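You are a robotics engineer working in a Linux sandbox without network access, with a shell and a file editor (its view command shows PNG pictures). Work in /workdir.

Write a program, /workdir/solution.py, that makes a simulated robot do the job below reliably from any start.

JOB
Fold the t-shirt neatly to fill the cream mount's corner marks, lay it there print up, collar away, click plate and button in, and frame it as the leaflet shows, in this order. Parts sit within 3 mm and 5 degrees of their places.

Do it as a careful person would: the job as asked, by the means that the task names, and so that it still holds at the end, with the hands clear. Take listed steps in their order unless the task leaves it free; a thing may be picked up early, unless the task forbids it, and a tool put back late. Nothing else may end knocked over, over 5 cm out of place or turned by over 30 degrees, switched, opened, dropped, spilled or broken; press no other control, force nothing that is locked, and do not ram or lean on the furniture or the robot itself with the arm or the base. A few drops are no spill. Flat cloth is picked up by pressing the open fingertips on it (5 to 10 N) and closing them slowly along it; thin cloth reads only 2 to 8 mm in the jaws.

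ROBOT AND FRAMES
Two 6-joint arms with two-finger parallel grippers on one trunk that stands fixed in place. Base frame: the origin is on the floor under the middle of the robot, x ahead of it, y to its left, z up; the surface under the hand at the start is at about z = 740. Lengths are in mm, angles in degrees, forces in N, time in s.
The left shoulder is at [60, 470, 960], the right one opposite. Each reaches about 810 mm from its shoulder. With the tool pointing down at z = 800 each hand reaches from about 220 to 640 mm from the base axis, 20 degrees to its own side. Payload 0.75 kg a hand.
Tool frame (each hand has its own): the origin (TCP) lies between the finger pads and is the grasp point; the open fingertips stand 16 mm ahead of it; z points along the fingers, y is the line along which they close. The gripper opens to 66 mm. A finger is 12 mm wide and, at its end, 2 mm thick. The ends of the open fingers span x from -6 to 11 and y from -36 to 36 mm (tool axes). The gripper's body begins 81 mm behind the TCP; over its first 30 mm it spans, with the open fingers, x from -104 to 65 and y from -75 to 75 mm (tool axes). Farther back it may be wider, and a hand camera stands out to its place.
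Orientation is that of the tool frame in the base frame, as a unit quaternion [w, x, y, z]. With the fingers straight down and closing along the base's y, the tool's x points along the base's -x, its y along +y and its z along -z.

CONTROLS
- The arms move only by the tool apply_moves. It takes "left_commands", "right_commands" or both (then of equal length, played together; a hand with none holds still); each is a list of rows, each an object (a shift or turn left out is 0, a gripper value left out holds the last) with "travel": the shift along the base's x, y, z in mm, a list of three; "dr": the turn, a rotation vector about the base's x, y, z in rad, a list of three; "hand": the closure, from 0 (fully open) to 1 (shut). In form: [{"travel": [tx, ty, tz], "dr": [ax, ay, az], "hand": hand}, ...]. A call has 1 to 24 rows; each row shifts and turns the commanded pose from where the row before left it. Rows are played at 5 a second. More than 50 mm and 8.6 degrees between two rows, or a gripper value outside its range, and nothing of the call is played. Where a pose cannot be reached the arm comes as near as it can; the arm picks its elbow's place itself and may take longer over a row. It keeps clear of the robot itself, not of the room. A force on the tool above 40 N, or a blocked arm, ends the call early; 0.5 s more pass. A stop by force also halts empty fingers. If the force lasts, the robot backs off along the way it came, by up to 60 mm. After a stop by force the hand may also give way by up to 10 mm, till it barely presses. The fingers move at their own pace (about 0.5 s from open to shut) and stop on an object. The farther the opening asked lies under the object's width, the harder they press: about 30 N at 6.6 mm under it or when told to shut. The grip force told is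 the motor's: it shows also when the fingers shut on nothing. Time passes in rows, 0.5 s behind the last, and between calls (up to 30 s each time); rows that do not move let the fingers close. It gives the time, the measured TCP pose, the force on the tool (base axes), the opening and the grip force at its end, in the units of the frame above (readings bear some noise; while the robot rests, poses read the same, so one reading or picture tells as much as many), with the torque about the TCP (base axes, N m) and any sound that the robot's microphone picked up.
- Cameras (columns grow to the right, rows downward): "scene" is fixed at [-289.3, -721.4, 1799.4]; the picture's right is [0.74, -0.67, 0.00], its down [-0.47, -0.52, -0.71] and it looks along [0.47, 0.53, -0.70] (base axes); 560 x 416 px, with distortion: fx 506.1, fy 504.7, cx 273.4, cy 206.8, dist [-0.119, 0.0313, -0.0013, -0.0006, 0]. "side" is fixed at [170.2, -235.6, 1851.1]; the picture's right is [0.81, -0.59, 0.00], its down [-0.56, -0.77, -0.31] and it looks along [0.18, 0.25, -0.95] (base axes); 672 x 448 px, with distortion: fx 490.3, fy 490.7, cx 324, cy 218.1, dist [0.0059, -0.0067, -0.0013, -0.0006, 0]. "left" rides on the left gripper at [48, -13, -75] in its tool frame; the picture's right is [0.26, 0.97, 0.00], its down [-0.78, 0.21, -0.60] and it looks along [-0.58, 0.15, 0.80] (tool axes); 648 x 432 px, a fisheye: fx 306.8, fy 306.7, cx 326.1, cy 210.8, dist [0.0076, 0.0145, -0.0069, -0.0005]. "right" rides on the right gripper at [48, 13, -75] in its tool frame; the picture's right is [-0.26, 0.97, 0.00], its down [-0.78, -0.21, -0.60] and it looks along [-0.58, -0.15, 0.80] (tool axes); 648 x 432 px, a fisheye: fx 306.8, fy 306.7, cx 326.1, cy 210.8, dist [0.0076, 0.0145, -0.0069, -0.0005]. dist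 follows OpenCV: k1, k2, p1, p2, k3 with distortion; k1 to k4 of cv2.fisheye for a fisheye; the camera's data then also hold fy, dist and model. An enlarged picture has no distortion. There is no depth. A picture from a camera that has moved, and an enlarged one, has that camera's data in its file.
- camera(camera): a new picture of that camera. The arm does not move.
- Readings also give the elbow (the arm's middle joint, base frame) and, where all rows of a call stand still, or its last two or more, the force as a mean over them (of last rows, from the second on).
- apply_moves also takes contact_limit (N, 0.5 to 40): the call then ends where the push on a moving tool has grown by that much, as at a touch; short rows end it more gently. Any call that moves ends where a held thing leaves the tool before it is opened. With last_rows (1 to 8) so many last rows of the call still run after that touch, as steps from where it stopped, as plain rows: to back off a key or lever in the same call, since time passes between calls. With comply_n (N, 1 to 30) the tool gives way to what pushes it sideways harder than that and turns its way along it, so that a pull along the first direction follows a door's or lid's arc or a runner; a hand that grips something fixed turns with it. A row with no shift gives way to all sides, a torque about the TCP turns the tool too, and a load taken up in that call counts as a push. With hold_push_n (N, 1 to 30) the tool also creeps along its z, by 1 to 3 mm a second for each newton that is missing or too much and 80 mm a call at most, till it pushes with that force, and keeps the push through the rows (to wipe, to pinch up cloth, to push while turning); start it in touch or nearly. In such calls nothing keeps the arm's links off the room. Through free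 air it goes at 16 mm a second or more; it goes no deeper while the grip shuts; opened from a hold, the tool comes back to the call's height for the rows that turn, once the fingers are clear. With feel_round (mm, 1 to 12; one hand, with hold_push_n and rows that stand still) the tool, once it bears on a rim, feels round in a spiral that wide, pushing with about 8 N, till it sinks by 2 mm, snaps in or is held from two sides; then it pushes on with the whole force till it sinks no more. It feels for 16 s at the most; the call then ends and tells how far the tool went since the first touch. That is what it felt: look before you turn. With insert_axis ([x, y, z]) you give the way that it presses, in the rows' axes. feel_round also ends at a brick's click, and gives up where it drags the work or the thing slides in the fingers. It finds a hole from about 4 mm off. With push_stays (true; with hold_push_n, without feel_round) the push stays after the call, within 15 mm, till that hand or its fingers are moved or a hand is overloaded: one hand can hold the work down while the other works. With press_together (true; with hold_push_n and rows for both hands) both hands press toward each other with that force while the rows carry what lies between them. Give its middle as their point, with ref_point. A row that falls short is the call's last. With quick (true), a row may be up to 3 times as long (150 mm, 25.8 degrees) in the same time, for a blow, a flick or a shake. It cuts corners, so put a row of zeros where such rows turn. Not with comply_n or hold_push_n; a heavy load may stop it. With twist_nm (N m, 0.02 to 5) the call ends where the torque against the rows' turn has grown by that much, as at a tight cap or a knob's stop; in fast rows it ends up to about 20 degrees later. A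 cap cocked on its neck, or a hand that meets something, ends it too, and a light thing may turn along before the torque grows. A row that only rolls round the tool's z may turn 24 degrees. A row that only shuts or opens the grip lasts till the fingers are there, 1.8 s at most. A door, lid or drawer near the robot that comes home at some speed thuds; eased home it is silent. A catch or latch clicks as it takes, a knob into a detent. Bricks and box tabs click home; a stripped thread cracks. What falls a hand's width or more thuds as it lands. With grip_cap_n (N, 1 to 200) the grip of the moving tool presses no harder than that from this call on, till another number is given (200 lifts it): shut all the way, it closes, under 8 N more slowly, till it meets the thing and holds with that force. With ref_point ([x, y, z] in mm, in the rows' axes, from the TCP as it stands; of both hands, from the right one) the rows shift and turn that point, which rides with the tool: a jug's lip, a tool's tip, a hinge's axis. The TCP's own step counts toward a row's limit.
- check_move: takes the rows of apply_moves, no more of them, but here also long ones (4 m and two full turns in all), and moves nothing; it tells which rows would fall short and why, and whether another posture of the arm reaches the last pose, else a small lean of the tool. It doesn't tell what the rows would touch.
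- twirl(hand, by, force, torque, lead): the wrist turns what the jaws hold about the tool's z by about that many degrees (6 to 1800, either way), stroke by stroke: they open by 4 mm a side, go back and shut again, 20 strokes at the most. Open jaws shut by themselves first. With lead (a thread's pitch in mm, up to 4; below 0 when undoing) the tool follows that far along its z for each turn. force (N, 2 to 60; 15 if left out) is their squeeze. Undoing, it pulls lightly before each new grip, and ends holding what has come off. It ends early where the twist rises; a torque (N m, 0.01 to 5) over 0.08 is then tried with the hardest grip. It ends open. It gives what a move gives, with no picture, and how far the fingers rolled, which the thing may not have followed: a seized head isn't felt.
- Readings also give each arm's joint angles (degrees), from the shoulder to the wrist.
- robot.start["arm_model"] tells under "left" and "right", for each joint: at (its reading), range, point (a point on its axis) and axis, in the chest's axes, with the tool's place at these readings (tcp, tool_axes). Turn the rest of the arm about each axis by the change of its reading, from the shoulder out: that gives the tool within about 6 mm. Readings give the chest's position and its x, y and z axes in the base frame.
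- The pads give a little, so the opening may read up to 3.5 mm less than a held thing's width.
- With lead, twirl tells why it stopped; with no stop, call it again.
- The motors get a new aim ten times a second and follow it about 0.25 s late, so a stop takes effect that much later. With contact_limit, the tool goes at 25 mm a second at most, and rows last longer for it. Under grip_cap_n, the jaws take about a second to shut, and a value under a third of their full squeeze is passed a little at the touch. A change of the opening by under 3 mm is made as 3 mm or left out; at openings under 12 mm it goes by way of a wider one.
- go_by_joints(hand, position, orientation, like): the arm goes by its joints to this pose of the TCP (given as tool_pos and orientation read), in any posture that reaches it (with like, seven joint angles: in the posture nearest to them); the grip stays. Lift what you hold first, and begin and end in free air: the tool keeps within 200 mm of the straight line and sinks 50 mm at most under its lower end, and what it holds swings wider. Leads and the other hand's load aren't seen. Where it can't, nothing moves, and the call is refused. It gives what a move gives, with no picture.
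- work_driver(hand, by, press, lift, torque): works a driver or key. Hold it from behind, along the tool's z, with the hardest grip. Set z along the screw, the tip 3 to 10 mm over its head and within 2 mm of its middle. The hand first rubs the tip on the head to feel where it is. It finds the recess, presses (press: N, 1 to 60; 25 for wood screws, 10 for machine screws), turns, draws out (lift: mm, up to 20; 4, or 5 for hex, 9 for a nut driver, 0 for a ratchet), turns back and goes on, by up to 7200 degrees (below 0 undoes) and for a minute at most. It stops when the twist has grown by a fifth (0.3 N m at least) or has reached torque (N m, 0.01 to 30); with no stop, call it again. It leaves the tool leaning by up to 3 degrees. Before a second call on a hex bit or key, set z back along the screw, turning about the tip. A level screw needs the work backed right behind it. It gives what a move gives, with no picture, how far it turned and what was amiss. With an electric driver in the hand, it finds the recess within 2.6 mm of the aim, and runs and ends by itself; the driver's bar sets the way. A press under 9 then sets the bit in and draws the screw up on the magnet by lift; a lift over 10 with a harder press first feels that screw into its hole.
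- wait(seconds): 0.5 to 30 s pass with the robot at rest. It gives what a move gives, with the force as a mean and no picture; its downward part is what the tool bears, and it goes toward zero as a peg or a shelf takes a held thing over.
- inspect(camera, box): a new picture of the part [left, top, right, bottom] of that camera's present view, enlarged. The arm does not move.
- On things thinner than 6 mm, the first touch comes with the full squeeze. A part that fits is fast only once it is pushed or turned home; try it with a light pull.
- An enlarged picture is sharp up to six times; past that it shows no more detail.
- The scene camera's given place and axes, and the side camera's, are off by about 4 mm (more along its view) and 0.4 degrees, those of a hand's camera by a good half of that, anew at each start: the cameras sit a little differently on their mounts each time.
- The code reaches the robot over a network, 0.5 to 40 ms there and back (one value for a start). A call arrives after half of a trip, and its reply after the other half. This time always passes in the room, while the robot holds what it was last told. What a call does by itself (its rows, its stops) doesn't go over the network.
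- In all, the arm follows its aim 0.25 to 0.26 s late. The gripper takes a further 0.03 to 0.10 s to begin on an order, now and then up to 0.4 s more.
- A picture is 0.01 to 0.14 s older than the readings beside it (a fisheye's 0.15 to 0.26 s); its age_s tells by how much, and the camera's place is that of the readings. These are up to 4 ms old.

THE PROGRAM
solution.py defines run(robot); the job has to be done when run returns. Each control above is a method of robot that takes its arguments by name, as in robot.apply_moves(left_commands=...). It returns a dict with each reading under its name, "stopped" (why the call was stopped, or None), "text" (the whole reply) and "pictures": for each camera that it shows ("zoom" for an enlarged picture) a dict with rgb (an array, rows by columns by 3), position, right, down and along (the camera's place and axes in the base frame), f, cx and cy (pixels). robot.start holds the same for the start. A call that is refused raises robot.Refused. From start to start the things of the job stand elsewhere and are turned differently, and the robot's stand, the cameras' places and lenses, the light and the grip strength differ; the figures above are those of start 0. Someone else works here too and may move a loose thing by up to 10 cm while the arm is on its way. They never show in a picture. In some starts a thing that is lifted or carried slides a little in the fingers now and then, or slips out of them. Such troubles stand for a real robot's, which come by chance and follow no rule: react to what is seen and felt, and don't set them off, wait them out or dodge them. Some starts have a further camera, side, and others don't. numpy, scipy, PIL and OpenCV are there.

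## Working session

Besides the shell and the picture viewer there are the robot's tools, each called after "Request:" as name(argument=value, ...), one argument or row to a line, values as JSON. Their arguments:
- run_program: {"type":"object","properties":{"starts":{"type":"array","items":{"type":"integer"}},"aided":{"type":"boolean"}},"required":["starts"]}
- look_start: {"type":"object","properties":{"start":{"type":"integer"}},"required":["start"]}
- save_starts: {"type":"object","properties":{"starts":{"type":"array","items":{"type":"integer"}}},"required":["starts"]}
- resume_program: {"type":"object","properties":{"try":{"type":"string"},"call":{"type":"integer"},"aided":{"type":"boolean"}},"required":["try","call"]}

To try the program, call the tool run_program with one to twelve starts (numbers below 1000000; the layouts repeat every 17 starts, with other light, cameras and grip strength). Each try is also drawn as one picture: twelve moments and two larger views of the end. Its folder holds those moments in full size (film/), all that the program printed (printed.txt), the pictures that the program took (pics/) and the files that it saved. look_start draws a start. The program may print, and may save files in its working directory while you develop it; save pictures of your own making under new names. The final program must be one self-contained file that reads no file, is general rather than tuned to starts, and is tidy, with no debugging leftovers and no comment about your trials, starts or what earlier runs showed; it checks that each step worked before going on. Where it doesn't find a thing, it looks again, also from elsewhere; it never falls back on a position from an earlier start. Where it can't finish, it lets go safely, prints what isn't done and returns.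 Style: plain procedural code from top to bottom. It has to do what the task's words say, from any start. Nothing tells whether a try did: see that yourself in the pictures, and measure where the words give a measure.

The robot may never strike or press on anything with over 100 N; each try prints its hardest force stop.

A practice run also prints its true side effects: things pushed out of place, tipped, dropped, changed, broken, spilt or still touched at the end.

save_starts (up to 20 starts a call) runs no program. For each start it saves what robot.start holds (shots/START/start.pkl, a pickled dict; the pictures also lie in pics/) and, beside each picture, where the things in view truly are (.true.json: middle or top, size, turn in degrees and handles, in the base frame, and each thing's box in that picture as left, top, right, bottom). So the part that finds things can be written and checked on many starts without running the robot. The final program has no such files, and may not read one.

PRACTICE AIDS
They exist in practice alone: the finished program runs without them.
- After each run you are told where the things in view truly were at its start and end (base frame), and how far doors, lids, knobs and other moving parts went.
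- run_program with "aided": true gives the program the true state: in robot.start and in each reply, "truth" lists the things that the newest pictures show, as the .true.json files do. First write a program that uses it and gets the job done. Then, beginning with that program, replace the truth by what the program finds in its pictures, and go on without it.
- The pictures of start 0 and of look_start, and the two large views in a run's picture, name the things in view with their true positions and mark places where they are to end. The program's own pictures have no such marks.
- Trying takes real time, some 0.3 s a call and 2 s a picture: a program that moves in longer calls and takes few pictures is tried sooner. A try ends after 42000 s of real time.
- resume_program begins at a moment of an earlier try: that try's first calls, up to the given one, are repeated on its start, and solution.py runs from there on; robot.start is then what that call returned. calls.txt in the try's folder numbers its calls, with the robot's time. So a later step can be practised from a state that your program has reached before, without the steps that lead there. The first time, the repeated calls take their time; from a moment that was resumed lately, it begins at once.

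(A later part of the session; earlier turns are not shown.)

View /workdir/runs/085_start671/film.png

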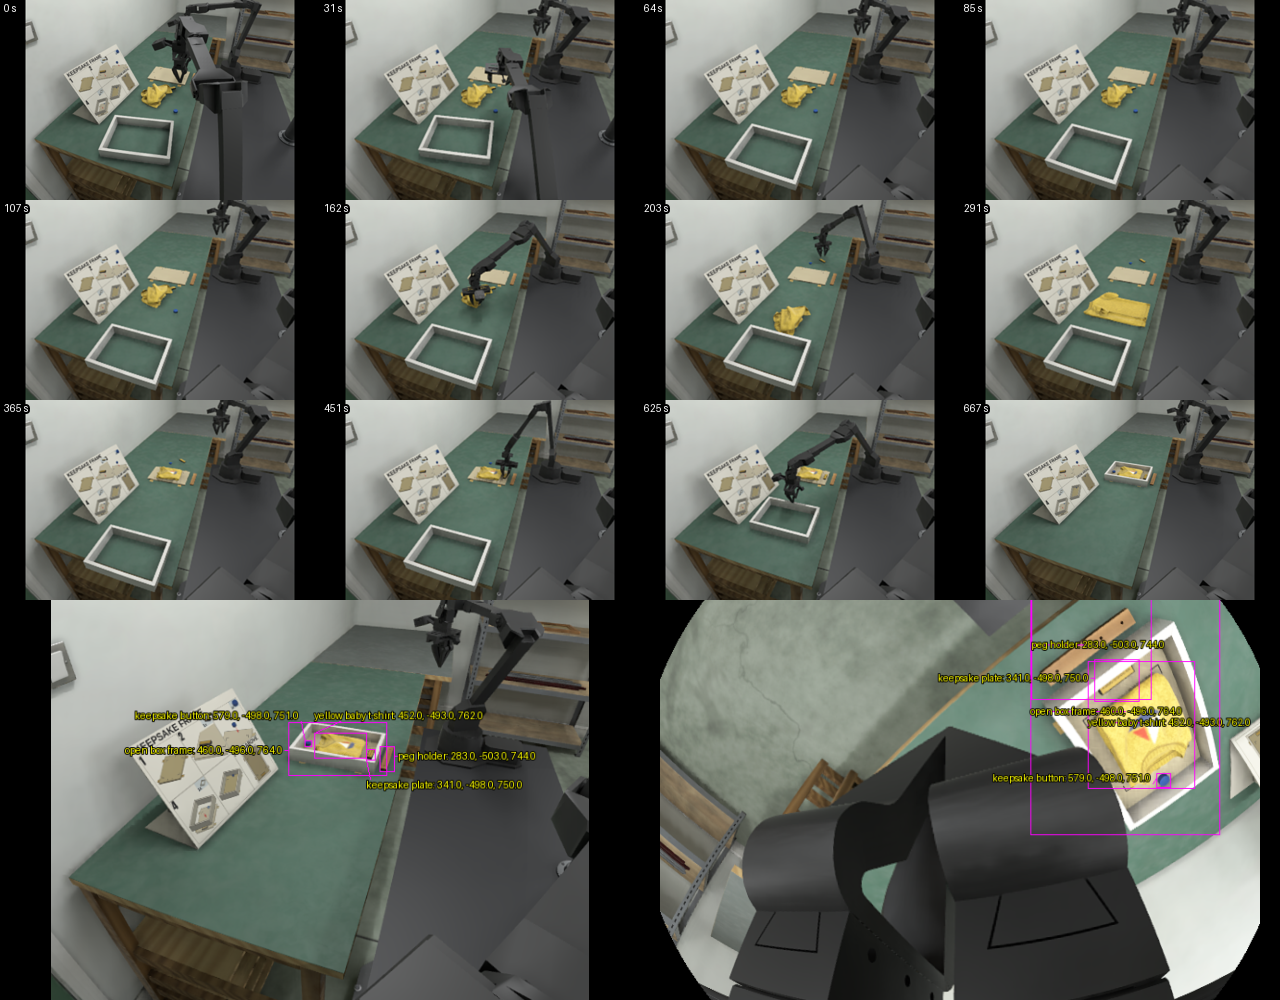

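View /workdir/runs/085_start676/film.png

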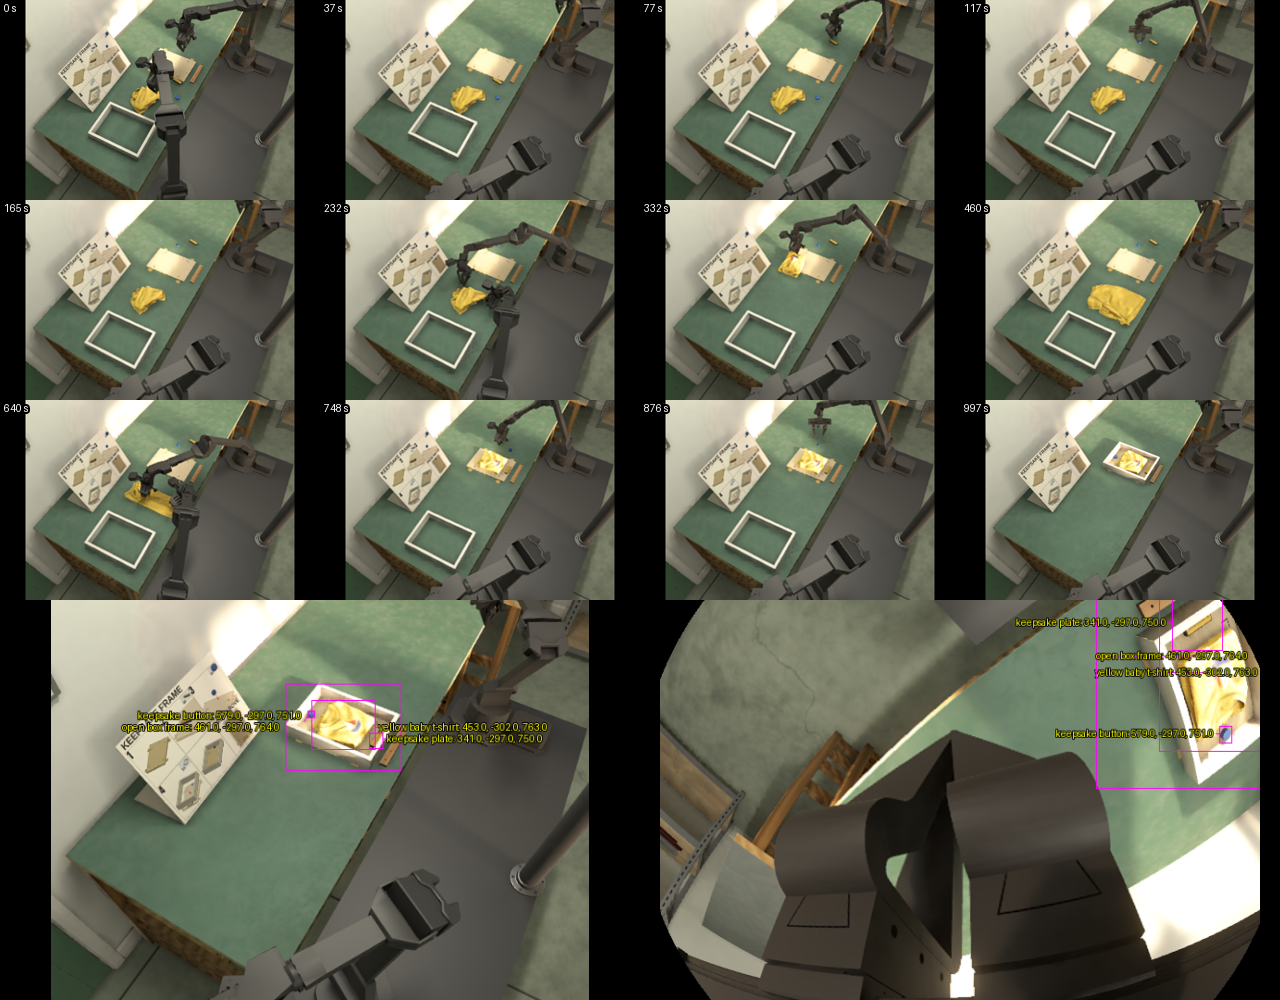

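View /workdir/runs/085_start684/film.png

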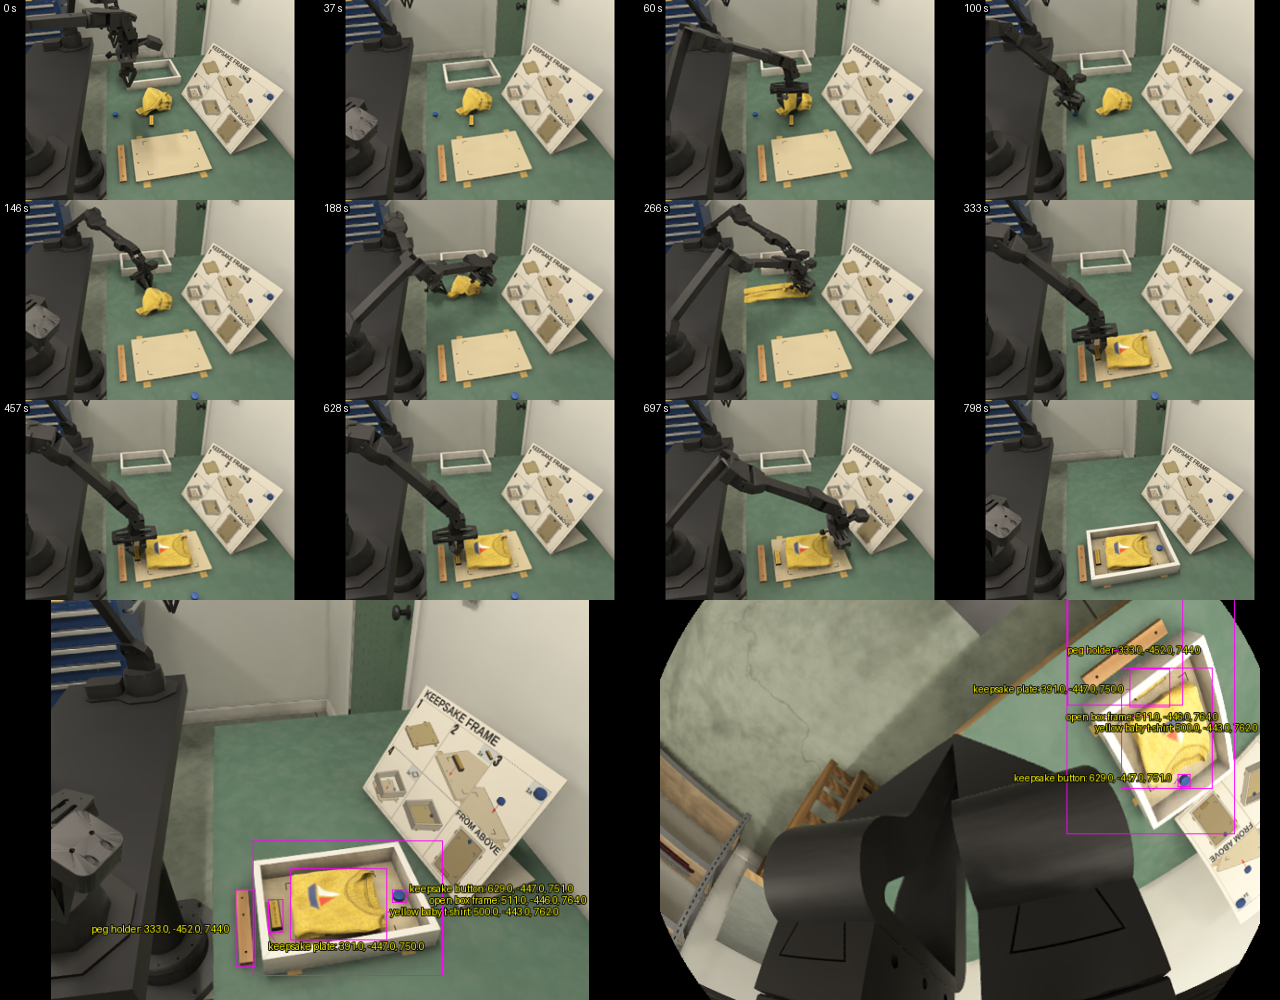

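```bash
cd /workdir && head -30 runs/085_start671/calls.txt | cut -c1-220; cat tools/ends | head -60
```

```text
1 4.2 s apply_moves
2 4.2 s camera
3 6.2 s apply_moves
4 7.2 s wait
5 7.2 s camera
6 10.1 s apply_moves
7 11.2 s wait
8 11.2 s camera
9 16.3 s apply_moves
10 17.3 s wait
11 17.3 s camera
12 20.6 s apply_moves
13 25.4 s apply_moves
14 26.4 s wait
15 26.5 s camera
16 28.0 s apply_moves
17 29.0 s wait
18 29.0 s camera
19 30.9 s apply_moves
20 31.9 s wait
21 31.9 s camera
22 36.8 s apply_moves
23 36.8 s inspect
24 37.0 s inspect
25 37.1 s camera
26 37.4 s inspect
27 40.7 s apply_moves
28 41.4 s apply_moves
29 42.1 s apply_moves
30 42.2 s inspect
#!/usr/bin/env python3
# tools/ends RUN [packet|end] [starts]: end states of tidy runs from their own pictures, marks drawn, packet measured
exec(open('/workdir/dev/an.py').read())
MT={0:(410,-247),1:(510,-248),2:(510,-348),3:(460,-198),4:(510,-448),5:(460,-298),6:(460,-298),7:(460,-298),8:(460,-498),9:(510,-248),10:(510,-248),11:(510,-248),12:(460,-198),13:(460,-298),14:(560,-398),15:(460,-298),16:(510,-248)}
def load(f):
    c=json.load(open(f)); c={k:(np.array(v) if isinstance(v,list) else v) for k,v in c.items()}
    c['rgb']=np.ascontiguousarray(cv2.imread(f[:-5]+'.png')[:,:,::-1]); return c
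S.frame=SimpleNamespace(top=vec(0,5000,788),R=np.eye(3))
what=sys.argv[2] if len(sys.argv)>2 else 'packet'; only=sys.argv[3].split(',') if len(sys.argv)>3 else None
ims=[]
for r in sys.argv[1].split(','):
  for run in runs_of(int(r)):
    s=run.split('start')[1]
    if only and s not in only: continue
    d='/workdir/runs/%s/pics/'%run
    name=min((n for n in ('side','scene') if os.path.exists(d+'000_%s.json'%n)),key=lambda n:json.load(open(d+'000_%s.json'%n))['along'][2])
    first=load(d+'000_%s.json'%name); tint=tint_of(first); M=S.mount=vec(*MT[int(s)%17],BOARD)
    pick=None; num=lambda f:int(os.path.basename(f).split('_')[0])
    last=max(map(num,glob.glob(d+'*_right.png'))); limit=min([n for n in map(num,glob.glob(d+'*_%s.png'%name)) if n>last] or [9999])
    for f in sorted(glob.glob(d+'*_zoom.json'),key=lambda f:-int(os.path.basename(f).split('_')[0])):
        j=json.load(open(f))
        if norm(vec(*j['position'])-first['position'])>1: continue
        hit=vec(*j['position'])+vec(*j['along'])*(BOARD-j['position'][2])/j['along'][2]
        c=load(f); uv=project(c,M+vec([140,100,0],[-140,100,0],[140,-100,0],[-140,-100,0]))
        if (uv<0).any() or (uv>c['rgb'].shape[1::-1]).any(): continue
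        c['rgb']=np.where(c['rgb']<254,np.minimum(c['rgb']*tint+.5,255),255).astype(np.uint8)
        ring=chart(c,M,(175,135),2.0); off=off_box(MOUNT)(ring.points-M); seen=ring.rgb.max(-1)>0; g=green(ring.rgb)[(off>8)&(off<16)&seen].mean()
        if what=='end': pick=c; break
        if num(f)<limit: pick=c; break
    if pick is None: print(s,'none'); continue
    res=0.62 if what=='packet' else 0.75
    hx,hy=(142,104) if what=='packet' else (175,130)
    # the picture's own offset, from the mount's edges
    shift=vec(0,0,0)
    if what=='packet':
        m=chart(pick,M,(165,125),0.5); g=green(m.rgb); P=m.points-M
        def edge(axis,sign):
            band=(abs(P[...,1-axis])>(35,45)[axis])&(abs(P[...,1-axis])<(70,100)[axis]); t=sign*P[...,axis]
            ts=np.arange(MOUNT[axis]-14,MOUNT[axis]+16,.5); prof=np.array([g[band&(abs(t-x)<.3)].mean() for x in ts])
            return sign*ts[np.argmax(prof>0.45*prof.max())]
        shift=vec((edge(0,1)+edge(0,-1))/2,(edge(1,1)+edge(1,-1))/2,0); S.mount=M+shift
        c0=M+shift+9*UP; m=chart(pick,c0,(108,125),0.7)
        lines=[l for l in outlines(m,closed(cloth(m),7)) if area(l)>8000]
        if not lines: print(s,'no packet in',f); ims.append(bgr(ortho_(pick,M[0]-hx,M[0]+hx,M[1]-hy,M[1]+hy,BOARD+12,res))); continue
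        line=lines[0]; b=box_round(line,0)
        out=off_box(MARKS)(line-c0).max()
        print(s,os.path.basename(f)[:3],'size %.0f x %.0f'%(b.length,b.width),'off',(b.middle-c0)[:2],'yaw %.1f'%b.yaw,'fill %.2f'%(area(line)/b.length/b.width),'beyond marks %.0f'%out,'blue',int(blue(chart(pick,c0,70).rgb).sum()))
    o=M+shift
    im=bgr(ortho_(pick,o[0]-hx,o[0]+hx,o[1]-hy,o[1]+hy,BOARD+12,res))
    if what=='packet': cv2.rectangle(im,(int((hy-MARKS[1])/res),int((hx-MARKS[0])/res)),(int((hy+MARKS[1])/res),int((hx+MARKS[0])/res)),(0,0,255),1)
    cv2.putText(im,s,(4,16),0,.55,(255,0,0),2,cv2.LINE_AA); ims.append(im)
mont(ims,cols=4,w=ims[0].shape[1])
```

```bash
cd /workdir && tools/ends 85 packet 670,675,676,677 && cp /tmp/m.png /tmp/m_packet.png; tools/ends 85 end 670,675,676,677 && cp /tmp/m.png /tmp/m_end.png; ls runs/085_start676/film; ls runs/085_start676/pics | grep png | tail -25
```

```text
670 266 size 172 x 164 off [-2.3  3.1] yaw 0.0 fill 0.87 beyond marks 9 blue 364
675 278 size 164 x 167 off [-1.6  5.2] yaw 0.0 fill 0.85 beyond marks 12 blue 389
676 617 size 171 x 157 off [ 2.2 -2.9] yaw -2.5 fill 0.56 beyond marks 7 blue 342
677 327 size 174 x 157 off [-1.3  2.5] yaw 1.9 fill 0.86 beyond marks 5 blue 356
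00_0s.png
01_37s.png
02_77s.png
03_117s.png
04_165s.png
05_232s.png
06_332s.png
07_460s.png
08_640s.png
09_748s.png
10_876s.png
11_997s.png
584_zoom.png
586_right.png
587_zoom.png
591_right.png
592_zoom.png
594_right.png
605_right.png
606_zoom.png
614_right.png
615_zoom.png
617_zoom.png
618_side.png
619_zoom.png
621_zoom.png
623_zoom.png
628_side.png
629_zoom.png
631_zoom.png
633_zoom.png
639_zoom.png
640_zoom.png
644_zoom.png
645_zoom.png
650_zoom.png
651_zoom.png
```

View /tmp/m_packet.png

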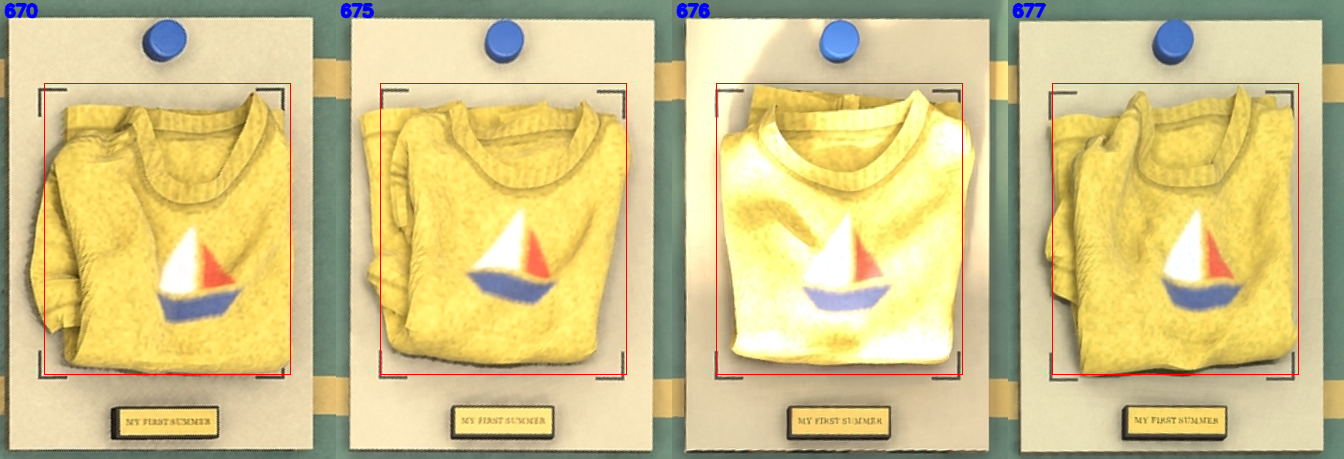

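View /tmp/m_end.png

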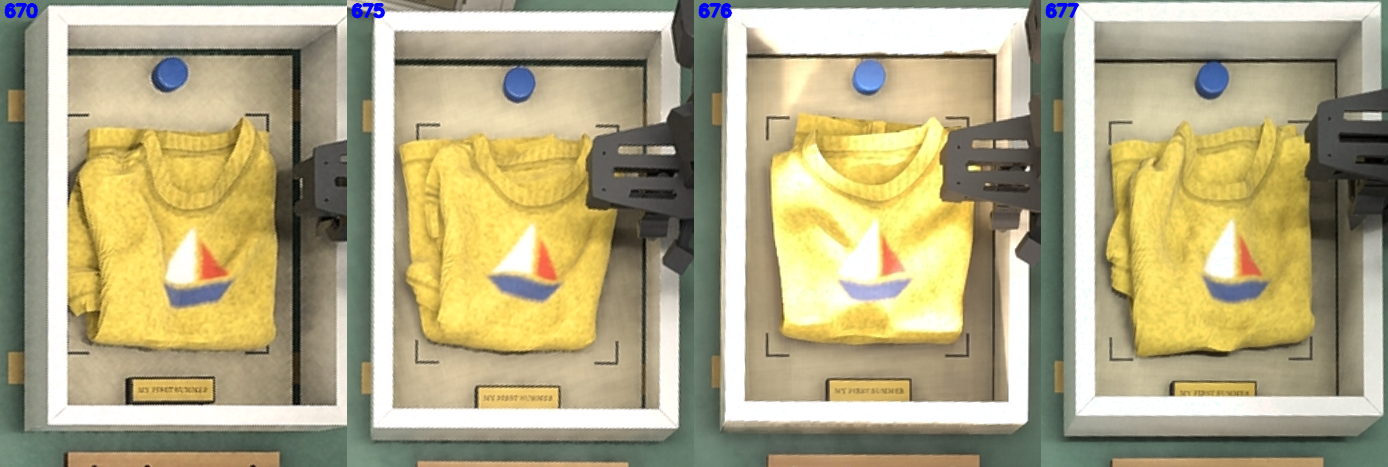

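```bash
cd /workdir && grep -n "^def \|^# ---\|^# ===" solution.py | awk -F'[(]' '{print $1}' | tr '\n' ' ' | fold -w 200; echo; ls dev tools; cat tools/t; cat tools/b; cat dev/full.txt
```

```text
28:# ---------------------------------------------------------------- geometry 30:def vec 34:def norm 38:def unit 42:def turn 46:def rotvec 50:def about_up 54:def heading 58:def angle_of 62:def neares
t 66:def level 70:def mirrored 74:def attitude 79:# ---------------------------------------------------------------- the arms 81:def shoulder 85:def bearing 89:def posture 101:def arm_effects 110:def 
offset_pose 116:def read_pose 121:def pose 127:def tip_of 131:def aim_of 135:def gap 139:def note 145:def command_for 163:def take_stand 171:def begin 187:def spare_reach 191:def within_reach 201:def 
way 206:def wrist_turn 212:def round_foot 218:def plan 240:def rows_for 252:def move 271:def go 275:def go_both 279:def settle 288:def home_in 298:# ---------------------------------------------------
------------- cameras 300:def project 320:def sample 326:def moved 331:def tint_of 339:def corrected 350:def picture 358:def enlarged 366:def fixed_cameras 371:def view 375:def chart 382:def square_to
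 389:def hues 395:def yellow 400:def green 405:def blue 409:def white 414:def dark 418:def pale 423:def disc 427:def opened 431:def closed 435:def outlines 441:def area 445:def box_round 453:def off_b
ox 457:def best_match 470:def fit_solid 494:# ---------------------------------------------------------------- the mount, and calibration by it 500:def on_mount 504:def spot_mount 514:def mount_lines 
528:def sight_mount 561:def sight_mount_afar 569:def sight_fingers 591:def lookouts 599:def look_from 604:def sightings_by 624:def solve_errors 649:def clearance 657:def rest 668:def stand_back 672:de
f look_over 680:def calibrate 703:def two_views 715:# ---------------------------------------------------------------- finding things 725:def spot_frame 736:def sight_frame 753:def frame_near 760:def 
locate_frame 771:def find_frame 785:def spot_button 793:def spot_label 808:def spot_flank 820:def peg_side 829:def sight_pegs_up 839:def long_way 844:def sight_plate 859:def tangent_planes 868:def fit
_button 887:def ground_under 895:def sight_button 906:def middle_of 910:def tilt_of 914:def find_hole 923:# ---------------------------------------------------------------- plate and button 934:def ho
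ld_of 940:def bring 946:def carried 951:def handiest 956:def leaning 960:def seat 965:def at_seat 970:def parking 976:def look_for 994:def close_look 1006:def sight_part 1017:def sight_held 1036:def s
ight_from_side 1064:def turned_by 1069:def grip_on 1083:def holds_part 1087:def by_trunk 1091:def hover 1095:def hover_over 1121:def tip_plate_over 1129:def turn_plate_over 1148:def right_plate 1166:d
ef rake 1175:def find_part 1200:def take_part 1216:def standing 1227:def carry_part 1233:def leave_part 1238:def put_down 1248:def park_part 1265:def peck 1272:def well_held 1277:def set_in 1302:def s
its_in 1309:def press_home 1322:def click_in 1337:# ---------------------------------------------------------------- the frame 1339:def frame_grip 1346:def holds_frame 1350:def take_frame 1366:def squ
are_for 1371:def carry_frame 1383:def leave_frame 1387:def shift_frame 1400:def frame_beyond 1410:def lower_frame 1432:def feel_wall 1447:def frame_sits 1459:def set_frame 1479:# ---------------------
------------------------------------------- seeing the shirt 1481:def under_frame 1488:def cloth 1498:def pictures_of 1508:def find_shirt 1526:def along 1532:def fit_shape 1547:def centred 1551:def fa
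rthest 1565:def find_heap 1577:def has_moved 1586:def on_shirt 1590:def side_edge 1597:def fold_zone 1601:def fit_laid 1611:def find_loose 1617:def find_laid 1624:def follow 1631:def widest 1638:def h
em_corner 1644:def find_packet 1651:def shows_print 1656:# ---------------------------------------------------------------- handling cloth 1661:def level_grip 1673:def holds_cloth 1677:def touching 16
83:def pinch 1705:def release 1712:def swing 1720:def draw_heap 1734:def scooping 1741:def take_corner 1751:def scoop_corner 1769:def over_lane 1774:def lay_out 1782:def lay_out_alone 1788:def pinch_h
em 1798:def pinch_both 1803:def trail 1814:def untwist 1821:def hang_by_sleeves 1836:def take_hem 1847:def lay_down 1863:def spread_shirt 1892:def draw_crease 1902:def fold_in 1921:def fold_sides 1932
:def mend_sides 1941:def fold_in_half 1961:def tuck_in 1978:def fold_up 1991:def tow_route 1999:def tow_to_mount 2020:def nudge 2035:def square_up 2048:def fills_marks 2052:def fold_onto_mount 2069:de
f clear_way 2085:# ---------------------------------------------------------------- the job 2087:def let_go 2096:def run 
dev:
an.py
badgrip.txt
base.py
crease.txt
devtools.py
e034.txt
e050.txt
full.txt
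full_mix.txt
full_noside.txt
full_seat.txt
geo.py
half.txt
noside.txt
p_1vision.py
p_2calib.py
p_3things.py
p_4parts.py
p_5frame.py
p_6shirt.py
p_7fold.py
p_8run.py
redo.txt
tow.txt
tuck.txt

tools:
__pycache__
b
cloth
ends
g
l
laid
mont.py
moves
o
parts
phases
pk
rep.py
seq
t
v
#!/usr/bin/env python3
# builds the tidy solution.py
import ast,glob,re,sys,builtins
src=''.join(open(f).read() for f in ['/workdir/dev/base.py']+sorted(glob.glob('/workdir/dev/p_*.py')))
src=''.join(l for l in src.splitlines(True) if not re.match(r'\s*say\(',l))
tree=ast.parse(src)
open(sys.argv[1] if len(sys.argv)>1 else '/workdir/solution.py','w').write(src)
loads=[n.id for n in ast.walk(tree) if isinstance(n,ast.Name) and isinstance(n.ctx,ast.Load)]
top=set()
for n in tree.body:
    if isinstance(n,(ast.FunctionDef,ast.ClassDef)): names=[n.name]
    elif isinstance(n,ast.Assign): names=[x.id for t in n.targets for x in ast.walk(t) if isinstance(x,ast.Name)]
    elif isinstance(n,(ast.Import,ast.ImportFrom)): names=[a.asname or a.name for a in n.names]
    else: names=[]
    for x in names:
        if x in top: print('twice',x)
        top.add(x)
        if x not in loads and x!='run': print('unused',x)
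for n in tree.body:
    if isinstance(n,ast.FunctionDef):
        st={x.id for x in ast.walk(n) if isinstance(x,ast.Name) and isinstance(x.ctx,ast.Store)}|{x.arg for x in ast.walk(n) if isinstance(x,ast.arg)}|{x.name for x in ast.walk(n) if isinstance(x,(ast.FunctionDef,ast.ExceptHandler)) and x is not n}
        ld={x.id for x in ast.walk(n) if isinstance(x,ast.Name) and isinstance(x.ctx,ast.Load)}
        for x in st-ld-{'_','robot'}: print('unused local',n.name,x)
        for x in ld-st-top-set(dir(builtins)): print('UNDEFINED',n.name,x)
        for x in (st&top)-{'robot'}: print('shadows',n.name,x)
print(len(src.splitlines()),'lines; longest',max(map(len,src.splitlines())))
#!/bin/bash
# usage: tools/b exp.py  (experiment on stdin if no file)
cd /workdir
cat dev/base.py $(ls dev/p_*.py 2>/dev/null) dev/devtools.py > solution.py
cat >> solution.py
python3 -m py_compile solution.py && date
job = run
def run(r):
    global begin
    dev_begin(r); begin=lambda g: None
    main(r,lambda: job(robot)); done()
```

```bash
cd /workdir && sed -n 1,27p dev/base.py && cat dev/p_7fold.py
```

```text
"""Folds the t-shirt onto the mount, clicks plate and button in and sets the frame round it."""
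import re
from types import SimpleNamespace

import cv2
import numpy as np
from scipy.optimize import least_squares
from scipy.spatial import cKDTree
from scipy.spatial.transform import Rotation

HANDS = ('left', 'right')
SIDE = {'left': 1, 'right': -1}
UP = np.array([0.0, 0.0, 1.0])
TABLE = 740.0
BOARD = TABLE + 9
TIP = 16.0
UPPER_ARM, FOREARM, WRIST, ELBOW_SET = 305.9, 300.0, 199.8, 11.3
STIFFNESS = 1000 * np.array([230, 230, 200, 80, 80, 80])

robot = None
S = SimpleNamespace()


class Stuck(Exception):
    """A step of the job could not be done."""




# ---------------------------------------------------------------- handling cloth

TRAIL, BEND = 100.0, 70.0


def level_grip(hand, point, yaw):
    """An attitude near this yaw that reaches a point with both fingertips level."""
    outward = bearing(hand, point)
    for share in np.linspace(0, 1, 7):
        turned = yaw + share * (nearest(outward, yaw) - yaw)
        for lean in range(0, 46 if share == 1 else 21, 2):
            R = attitude(turned, lean * heading(nearest(turned, outward)))
            if spare_reach(hand, point, R) > 12:
                return R
    return R


def holds_cloth(*hands, least=0.8):
    return all(least < gap(h) < 20 for h in hands)


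def touching(point, R, opening):
    """Where the fingertips' middle is when their lowest corner rests on a point."""
    rise = max(3 * R[2, 0], -8.7 * R[2, 0]) + opening / 2 * abs(R[2, 1])
    return point + rise * UP - level(R[:, 0], 0) * (3 - 12 * np.clip(R[2, 0], -0.33, 0.33))


def pinch(spots, opening, thickness=3, push=7, drift=0):
    """Pinches up cloth. spots gives by hand a point on the surface under it, an attitude and the way into the cloth.

    With a drift that way, the outer finger does most of the closing.
    """
    for attempt in range(3):
        def tips(width, rise, **options):
            return {h: way(touching(point + (4 * attempt + drift * (width == 0)) * inward, R, width) + rise * UP, R, width, **options)
                    for h, (point, R, inward) in spots.items()}

        move([tips(opening, 30 if attempt else 90), tips(opening, thickness + 12)])
        settle(*spots, within=2.5, degrees=1.5, rounds=2)
        move([tips(opening, thickness / 2, rows=2), tips(opening, thickness / 2, push=push - 1, rows=2),
              tips(0, thickness / 3, push=push, rows=4), tips(0, thickness / 3, push=push - 1, rows=2)])
        say('pinch', [(h, aim_of(h), tip_of(h) - aim_of(h), round(force(h)[2]), gap(h)) for h in spots])
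        move([{h: way(tip_of(h) + 16 * UP + (10 - drift / 2) * inward, rows=2) for h, (_, _, inward) in spots.items()}])
        spots = {h: spot for h, spot in spots.items() if not holds_cloth(h, least=min(thickness / 4, 1.8))}
        if not spots:
            return True
        push += 2
    return False


def release(*hands, opening=30, away=None):
    """Opens the fingers and draws them out of the cloth."""
    away = away or {h: 0 * UP for h in hands}
    move([{h: way() for h in hands}, {h: way(opening=opening) for h in hands},
          {h: way(aim_of(h) + away[h] - 30 * S.aim[h][1][:, 2], speed=100) for h in hands}])


def swing(ends, heights, n, speed):
    """Carries what the hands hold over to their end poses in pointed arcs, which do not drag the cloth. False if it slips."""
    legs = [{h: way(S.aim[h][0] + s * (tip - S.aim[h][0]) + (1 - abs(2 * s - 1)) * heights[h] * UP,
                    turn(s * rotvec(R @ S.aim[h][1].T)) @ S.aim[h][1], speed=speed) for h, (tip, R) in ends.items()}
            for s in (1 - np.cos(np.linspace(0, np.pi, n + 1)[1:])) / 2]
    return move(legs) and holds_cloth(*ends)


def draw_heap(heap):
    """Drags the heap by its sleeve tip, off what lies under it and till the left hand can reach its hem corner."""
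    shift = next((shift for shift in np.arange(60, 400, 10)[:, None] * heading(100)
                  if norm((heap.corner + shift - shoulder('left'))[:2]) < 640), 150 * heading(130))
    point = heap.sleeve + heap.R @ vec(-10, -14, 0)
    end = level(point + shift + 40 * unit(shift), TABLE + 14)
    frame_beyond(end[1] + 25)
    hand = min(HANDS, key=lambda h: max(norm((each - shoulder(h))[:2]) for each in (point, end)))
    if pinch({hand: (point, level_grip(hand, point, nearest(heap.yaw + 45, bearing(hand, point))), heading(heap.yaw - 130))}, 26):
        go(hand, way(end, speed=150))
    release(hand)
    stand_back(hand)


def scooping(point, inward):
    """An attitude of the right hand with its outer finger well below the inner one, so that it gets under an edge."""
    leant = [within_reach('right', point, attitude(angle_of(inward) - 90, side * inward)) for side in range(30, -1, -5)]
    R = next((each for each in leant if spare_reach('right', point, each) > 8 and each[2, 2] < -0.64), leant[-1])
    return next((each for each in (R @ about_up(spin) for spin in range(40)) if each[2, 1] > 0.45), R @ about_up(40))


def take_corner(heap):
    """Takes the hem corner that sticks out of the heap in the left hand. False if the heap has been moved or the pinch fails."""
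    corner = heap.corner + heap.R @ vec(10, -9, 0)
    R = level_grip('left', corner, heap.yaw - 65)
    go('left', way(corner + 90 * UP, R, 36))
    return (not has_moved(heap) and pinch({'left': (corner, R, heading(heap.yaw - 50))}, 36)
            and go('left', way(corner + 25 * UP + 15 * heading(heap.yaw + 117), attitude(heap.yaw - 60, 38 * heading(heap.yaw - 62))))
            and holds_cloth('left'))


def scoop_corner(heap):
    """Takes the hem corner on top of the heap in the right hand.

    A thick grip holds the sleeve under it too, a thin one hardly anything; both are given up.
    """
    inward, depth = heading(heap.yaw + 73), 0
    for _ in range(4):
        start, end = (on_shirt(heap, 70.5, -140, 766 - 4.5 * depth) + (inset + 3 * depth) * inward for inset in (8, 14))
        R = scooping(end, inward)
        go('right', way(start + 70 * UP - 20 * inward, R, 38 + 3 * depth), way(start + 35 * UP))
        settle('right', within=2, degrees=2, rounds=2)
        go('right', way(start, speed=80), way(end), way(opening=0, rows=3), way(rows=2))
        say('scoop', depth, tip_of('right') - aim_of('right'), gap('right'))
        if 1.5 < gap('right') < 3.25 and go('right', way(end + 50 * UP)) and holds_cloth('right'):
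            return
        depth += -0.8 if gap('right') > 3.25 else 1 - gap('right') / 3
        go('right', way(opening=30, rows=2), way(aim_of('right') - 21 * inward + 10 * UP, speed=80))


def over_lane(hand, x, y, z, lean, speed=240):
    """A waypoint ahead of the table's edge and to the hand's own side of the line that the shirt is laid along."""
    return way(vec(S.edge + x, S.lane + SIDE[hand] * y, z), attitude(0, (lean, -SIDE[hand] * lean)), speed=speed)


def lay_out(span):
    """Lifts the shirt by its hem corners and lays it toward the robot, so that it lies face down, collar away. False if it slips."""
    y = span / 2
    stations = ((147, 90, 950, 20), (177, y, 1130, 20), (292, y, 1100, 20), (302, y, 1070, 20),
                (217, y, 950, 12), (127, y, 840, 4), (27, y, 765, 0), (12, y, 752, 0, 60))
    return move([{h: over_lane(h, *station) for h in HANDS} for station in stations]) and holds_cloth(*HANDS)


def lay_out_alone(hand):
    """Lays the shirt out by one hem corner: trails it till the other corner hangs just over its place, then lays the hem over sideways."""
    arc = [(45, 240 * np.sin(angle) - 105, 752 + 228 * np.cos(angle), 20 * np.cos(angle), 150) for angle in np.radians(range(0, 91, 15))]
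    go(hand, *[over_lane(hand, *station) for station in [(200, 20, 1150, 20), (280, -20, 1110, 20), (200, -60, 1020, 20), *arc]])


def pinch_hem(shirt, hand, side):
    """Pinches up the hem's corner on one side, and leans out of the other hand's way."""
    corner = farthest(shirt.line, on_shirt(shirt, 25, 115 * side), shirt.R @ vec(-1, side, 0), 85)
    point = level(corner + shirt.R @ vec(14, -11 * side, 0))
    point[0] = max(point[0], S.mount[0] - 219, 255)
    R = level_grip(hand, point, nearest(angle_of(shirt.R[:, 0]), bearing(hand, point)))
    pinch({hand: (point, R, shirt.R @ unit(vec(1, -side, 0)))}, 24)
    go(hand, way(R=attitude(0, (5, -22 * SIDE[hand]))))


def pinch_both(shirt):
    for h in HANDS:
        pinch_hem(shirt, h, SIDE[h])


def trail(hand, point, thickness=3):
    """Hangs the shirt by one point and lays it aslant. A hem corner then sticks out, which the other hand takes."""
    other = HANDS[hand == 'left']
    say('UNTWIST', hand)
    if pinch({hand: (point, level_grip(hand, point, -27 * SIDE[hand]), -heading(63 * SIDE[hand]))}, 26, thickness):
        stations = ((200, 80, 950, 20), (150, 20, 1170, 20), (40, -75, 1160, 25, 120), (40, -75, 1130, 25, 30), (325, 125, 800, 20, 180))
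        go(hand, way(level(aim_of(hand), 900)), *[over_lane(hand, *station) for station in stations])
    say('trailed', gap(hand))
    release(hand)
    stand_back(hand)
    pinch_hem(find_loose(), other, SIDE[other])


def untwist(shirt):
    """Trails a twisted shirt by the sleeve that sticks out farthest."""
    hand = max(HANDS, key=lambda h: ((shirt.line - fold_zone()) @ heading(63 * SIDE[h])).max())
    outward = heading(63 * SIDE[hand])
    trail(hand, level(farthest(shirt.line, fold_zone(), outward, np.inf) - 12 * outward))


def hang_by_sleeves(shirt):
    """Lifts the shirt by both sleeves and lays it away from the robot, which brings its side seams to its edges. Then takes its hem."""
    spots = {}
    for h in HANDS:
        s, d = widest(shirt, SIDE[h], 170, 330)
        point = on_shirt(shirt, s, SIDE[h] * (d - 11))
        spots[h] = (point, level_grip(h, point, -15 * SIDE[h]), vec(0, -SIDE[h], 0))
    say('SLEEVES')
    if pinch(spots, 24):
        stations = ((230, 150, 900, 20), (110, 162, 1100, 15), (20, 162, 1080, 10, 120), (20, 162, 1030, 10, 50), (300, 162, 762, 15, 180))
        move([{h: over_lane(h, *station) for h in HANDS} for station in stations])
    say('hung', gap('left'), gap('right'))
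    release(*HANDS, opening=24)
    stand_back(*HANDS)
    pinch_both(find_loose())


def take_hem():
    """Takes the heap by its hem corners; by the left one at least."""
    for _ in range(4):
        heap = clear_way()
        if take_corner(heap):
            return scoop_corner(heap)
        release('left')
        stand_back('left')
    raise Stuck('the hem could not be taken')


def lay_down(span):
    """Lays out the shirt that the hands hold, and lets it go. False if only one hand held it to the end."""
    by_both = holds_cloth(*HANDS) and lay_out(span)
    if by_both:
        release(*HANDS, opening=24)
    else:
        holder, other = sorted(HANDS, key=holds_cloth, reverse=True)
        say('ALONE', holder, gap('left'), gap('right'))
        release(other)
        stand_back(other)
        if holds_cloth(holder):
            lay_out_alone(holder)
        release(holder, opening=24)
    stand_back(*HANDS)
    return by_both


def spread_shirt(span):
    """Lays out the shirt that the hands hold. Gives it as it lies flat, face down and collar away; till it does, it is taken again.

    If it lies face up or turned, one hand takes the hem corner that belongs on its side.
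    After a first tangle the left hand takes its corner alone, since the right one may have caught a sleeve too.
    """
    S.watched = fold_zone()
    for attempt in range(20):
        if not lay_down(214 if attempt else span):
            pinch_both(find_loose())
            continue
        shirt = find_laid()
        rumpled, face = np.percentile(shirt.misses, 90), -1 if shows_print(on_shirt(shirt, 250, 0)) else 1
        turned = face < 0 or shirt.R[0, 0] < 0.85
        if not turned and rumpled < 12 + attempt / 2:
            return shirt
        frame_beyond(shirt.line[:, 1].max() + 30)
        if turned and rumpled < 32:
            hand = min(HANDS, key=lambda h: norm(on_shirt(shirt, 0, 126 * face * SIDE[h]) - shoulder(h)))
            say('TURNED', face, hand)
            pinch_hem(shirt, hand, face * SIDE[hand])
        elif face > 0 and rumpled < 54 and shirt.line[:, 0].max() > S.edge + 250:
            hang_by_sleeves(find_loose())
        elif attempt == 0:
            pinch_hem(find_loose(), 'left', 1)
        else:
            untwist(shirt)
    raise Stuck('the shirt could not be spread out')


def draw_crease(hand, shirt, side):
    """A curled sleeve has slack: carries it farther in by as much as the hand's camera shows the crease too far out."""
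    s = (aim_of(hand) - shirt.origin) @ shirt.R[:, 0]
    c = picture(hand)
    m = chart(c, on_shirt(shirt, s - 25, side * 75, TABLE + 6), (25, 30), 1.0, shirt.R)
    excess = 105 - 60 * green(m.rgb).mean() - FOLD
    say('crease', hand, round(excess, 1), keep('crease', c) and '')
    if excess > 2:
        go(hand, way(aim_of(hand) - side * min(2 * excess, 28) * shirt.R[:, 1], speed=60), way())


def fold_in(shirt, side, grips, crease):
    """Folds one side of the shirt in. grips tells by hand how far from the hem and from the middle it is taken."""
    yaw, inward = angle_of(shirt.R[:, 0]), -side * shirt.R[:, 1]
    spots, ends, heights = {}, {}, {}
    for h, (s, d) in grips.items():
        point = on_shirt(shirt, s, side * d)
        R = level_grip(h, point, yaw - side * 15 * (s > 100))
        spots[h], heights[h] = (point, R, inward), 0.85 * (d - crease)
        ends[h] = (on_shirt(shirt, s + 4 * (s > 100), side * (2 * crease - d), TABLE + 18), R)
    pinch(spots, 24)
    holders = [h for h in grips if holds_cloth(h)]
    if holders and swing({h: ends[h] for h in holders}, heights, 6, 140):
        for h in holders:
            if grips[h][0] > 200:
                draw_crease(h, shirt, side)
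    release(*grips, opening=22, away={h: 6 * inward for h in grips})
    stand_back(*grips)


def fold_sides(shirt):
    """Folds each side in, the nearer hand at the sleeve and the other near the hem, as near as the robot's body lets it."""
    for near, far, folded in (('left', 'right', ['left']), ('right', 'left', HANDS)):
        side = SIDE[near]
        sleeve = min(widest(shirt, side, 212, 270)[0], 235)
        s, d = hem_corner(shirt, side)
        hem = max(s + 14, 286 - on_shirt(shirt, 0, side * d)[0])
        fold_in(shirt, side, {h: (s, side_edge(shirt, s, side) - 11) for h, s in ((near, sleeve), (far, hem))}, FOLD + 7.5)
        follow(shirt, folded)


def mend_sides(shirt):
    """Folds in what still sticks out at the sides."""
    for h in 2 * HANDS:
        s, d = widest(shirt, SIDE[h], 8, 310)
        if d > FOLD + 18:
            say('MEND', h, round(s), round(d))
            fold_in(shirt, SIDE[h], {h: (max(s, 18), d - 9)}, np.interp(d, (115, 140), (FOLD - 8, FOLD + 5)))
            follow(shirt, HANDS)


def fold_in_half(shirt):
    """Folds the collar end over onto the hem, a shoulder in each hand. If one slips, the other lays it back."""
    lengths = (shirt.line - shirt.origin) @ shirt.R[:, 0]
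    hem, collar = np.percentile(lengths, 3), lengths.max()
    s = collar - 36
    askew = np.diff([side_edge(shirt, each, 1) - side_edge(shirt, each, -1) for each in (s, hem + 25)])[0] / 2
    spots, ends = {}, {}
    for h in HANDS:
        d = SIDE[h] * (side_edge(shirt, s, SIDE[h]) - 9)
        point = on_shirt(shirt, s, d)
        outward = bearing(h, point)
        spots[h] = (point, within_reach(h, point - 15 * UP, attitude(outward, 22 * heading(outward))), -shirt.R @ unit(vec(1, SIDE[h], 0)))
        ends[h] = (on_shirt(shirt, hem + 28, d + askew, TABLE + 22), attitude(-SIDE[h] * 100, (0, -SIDE[h] * 29)))
    say('half', round(hem), round(collar), round(askew))
    if pinch(spots, 26, 8) and not swing(ends, dict.fromkeys(HANDS, 125), 10, 180):
        say('SLIPPED')
        height = 0.4 * norm((aim_of('left') - spots['left'][0])[:2]) - (aim_of('left')[2] - TABLE) / 2
        swing({h: (point + 14 * UP + 8 * shirt.R[:, 0], R) for h, (point, R, _) in spots.items()}, dict.fromkeys(HANDS, max(height, 0)), 10, 180)
    release(*HANDS, opening=26, away={h: shirt.R @ vec(-6, 4 * SIDE[h], 0) for h in HANDS})
    stand_back(*HANDS)


def tuck_in(shirt, packet):
    """Pushes a sleeve that has slipped out at a side of the packet back between its layers. Gives the packet as it then lies."""
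    for _ in range(3):
        if not 18 < packet.width - 2 * MARKS[1] < 45:
            break
        shirt.line = packet.line
        (s, d), hand = max(((widest(shirt, SIDE[h], 10, 170), h) for h in HANDS), key=lambda each: each[0][1])
        R = leaning(angle_of(-SIDE[hand] * shirt.R[:, 1]), 25)
        start, end = (touching(on_shirt(shirt, s, SIDE[hand] * each, TABLE + 2.5), R, 36) for each in (d + 14, FOLD - 4))
        say('TUCK', hand, round(s), round(d))
        go(hand, way(start + 70 * UP, R, 36), way(start + 14 * UP))
        settle(hand, within=2.5)
        go(hand, way(start, speed=60), way(end + 2 * UP, speed=40), way(), way(start + 10 * UP, speed=80))
        stand_back(hand)
        packet = find_packet(on_shirt(shirt, 85, 0, TABLE + 9), 0)
    return packet


def fold_up(shirt):
    """Folds the flat shirt's sides in and then its collar end onto its hem. Gives the packet."""
    fold_sides(shirt)
    for _ in range(3):
        mend_sides(shirt)
        fold_in_half(shirt)
        packet = find_packet(on_shirt(shirt, 85, 0, TABLE + 9), 0)
        if packet.length < 2 * MARKS[0] + 30:
            return tuck_in(shirt, packet)
        follow(shirt, HANDS)
    return packet


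def tow_route(axle, goal):
    """Places and headings of a hand that leads the packet, which trails it like a cart, round two bends till it faces the robot."""
    far = goal[0] + BEND
    first = min(axle[1] - goal[1] - BEND, far - axle[0])
    return [(vec(far - radius, y, TABLE + 45) + radius * heading(angle + 90) + TRAIL * heading(angle), angle)
            for radius, y, start in ((first, axle[1] - first, 0), (BEND, goal[1] + BEND, -90)) for angle in np.linspace(start, start - 90, 13)]


def tow_to_mount(packet):
    """Draws the packet by its fold onto the mount, with half a turn. Where it slips, it is taken again."""
    lead = packet.length / 2 - 8
    route = tow_route(packet.middle + vec(lead - TRAIL, 0, 0), on_mount(TRAIL + 8 - lead, -4))
    for _ in range(4):
        ahead = heading(packet.yaw)
        point = level(packet.middle + (packet.length / 2 - 1) * ahead)
        point[2] = ground_under(point)[0]
        there = (pinch({'right': (point, level_grip('right', point, packet.yaw + 90), -ahead)}, 36, 12, drift=12)
                 and go('right', *[way(place, attitude(angle + 88), speed=140) for place, angle in route],
                        way(on_mount(-lead, 0, BOARD + 15), attitude(-90), speed=60)) and holds_cloth('right'))
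        at = tip_of('right')
        release('right', opening=18, away={'right': vec(-4, 0, 0)})
        stand_back('right')
        if there or norm((at - on_mount(-lead, 0))[:2]) < 25:
            return
        say('SLIPPED')
        route = route[np.argmin([norm(place - at) for place, _ in route]):]
        packet = find_packet(level(at - lead * heading(route[0][1]), TABLE + 9), route[0][1])
    raise Stuck('the shirt did not get to the mount')


def nudge(packet, gain):
    """Slides the packet to the middle of the marks and turns it square, under the spread fingertips.

    Its layers give, so the hand goes farther by a gain.
    """
    start = level(packet.middle, BOARD + 11)
    end, R, push = start + gain * level(S.mount - start, 0), level_grip('right', start, 0), 2 + 3 * gain
    go('right', way(start + 70 * UP, R, 66), way(start + 25 * UP))
    settle('right', within=2)
    go('right', way(start, speed=60), way(push=push, rows=2),
       way(end, about_up(-gain * packet.yaw) @ R, push=push, speed=50, rows=5), way(push=push, rows=2))
    say('nudged', tip_of('right') - aim_of('right'))
    go('right', way(end + 50 * UP, speed=100))
    stand_back('right')


def square_up(within):
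    """Sees to it that the packet lies in the corner marks, within so many mm and half as many degrees if it can. Gives it."""
    gain, before = 1.1, np.inf
    for attempt in range(6):
        packet = find_packet(on_mount(0, 0, BOARD + 9), 0)
        say('laid', laid())
        off = max(norm((packet.middle - S.mount)[:2]), 2 * abs(packet.yaw))
        if off < max(within, 3 * attempt + 1):
            return packet
        gain, before = gain + 0.6 * (off > 0.7 * before), off
        nudge(packet, gain)
    raise Stuck('the shirt does not lie in the corner marks')


def fills_marks(packet):
    return abs(vec(packet.length, packet.width) - 2 * MARKS).max() < 24


def fold_onto_mount():
    """Folds the shirt and lays it in the corner marks. If it does not fill them, it is hung by a shoulder and folded anew."""
    take_hem()
    say('caught', caught())
    for span in (244, 214, 214):
        packet, shoulder_at = fold_up(spread_shirt(span)), vec(-50, -40, 0)
        if fills_marks(packet):
            S.watched = S.mount
            tow_to_mount(packet)
            packet, shoulder_at = square_up(6), -shoulder_at
            if fills_marks(packet) and shows_print(on_mount(0, 0, BOARD + 25)):
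                S.shirt_laid = True
                return
        say('REDO')
        S.watched = fold_zone()
        trail('right', level(packet.middle + shoulder_at, ground_under(packet.middle)[0] + 8), 6)
    raise Stuck('the shirt could not be folded neatly')


def clear_way():
    """Moves frame, plate and button from where the shirt is to be folded. Gives the heap, ready to be taken.

    A part that does not show may lie under the heap, which is then drawn aside.
    """
    S.edge, S.lane = max(S.mount[0] - 225, 270), np.clip(0, S.mount[1] + 240, S.mount[1] + 420)
    for _ in range(4):
        frame_beyond(S.lane + 175)
        parked, heap = all([park_part(name) for name in HOLES]), find_heap()
        if parked and norm((heap.corner - shoulder('left'))[:2]) < 665:
            return heap
        if heap.sleeve[1] < S.mount[1] + 520:
            draw_heap(heap)
    raise Stuck('the shirt is out of reach' if parked else 'plate or button was not found')
```

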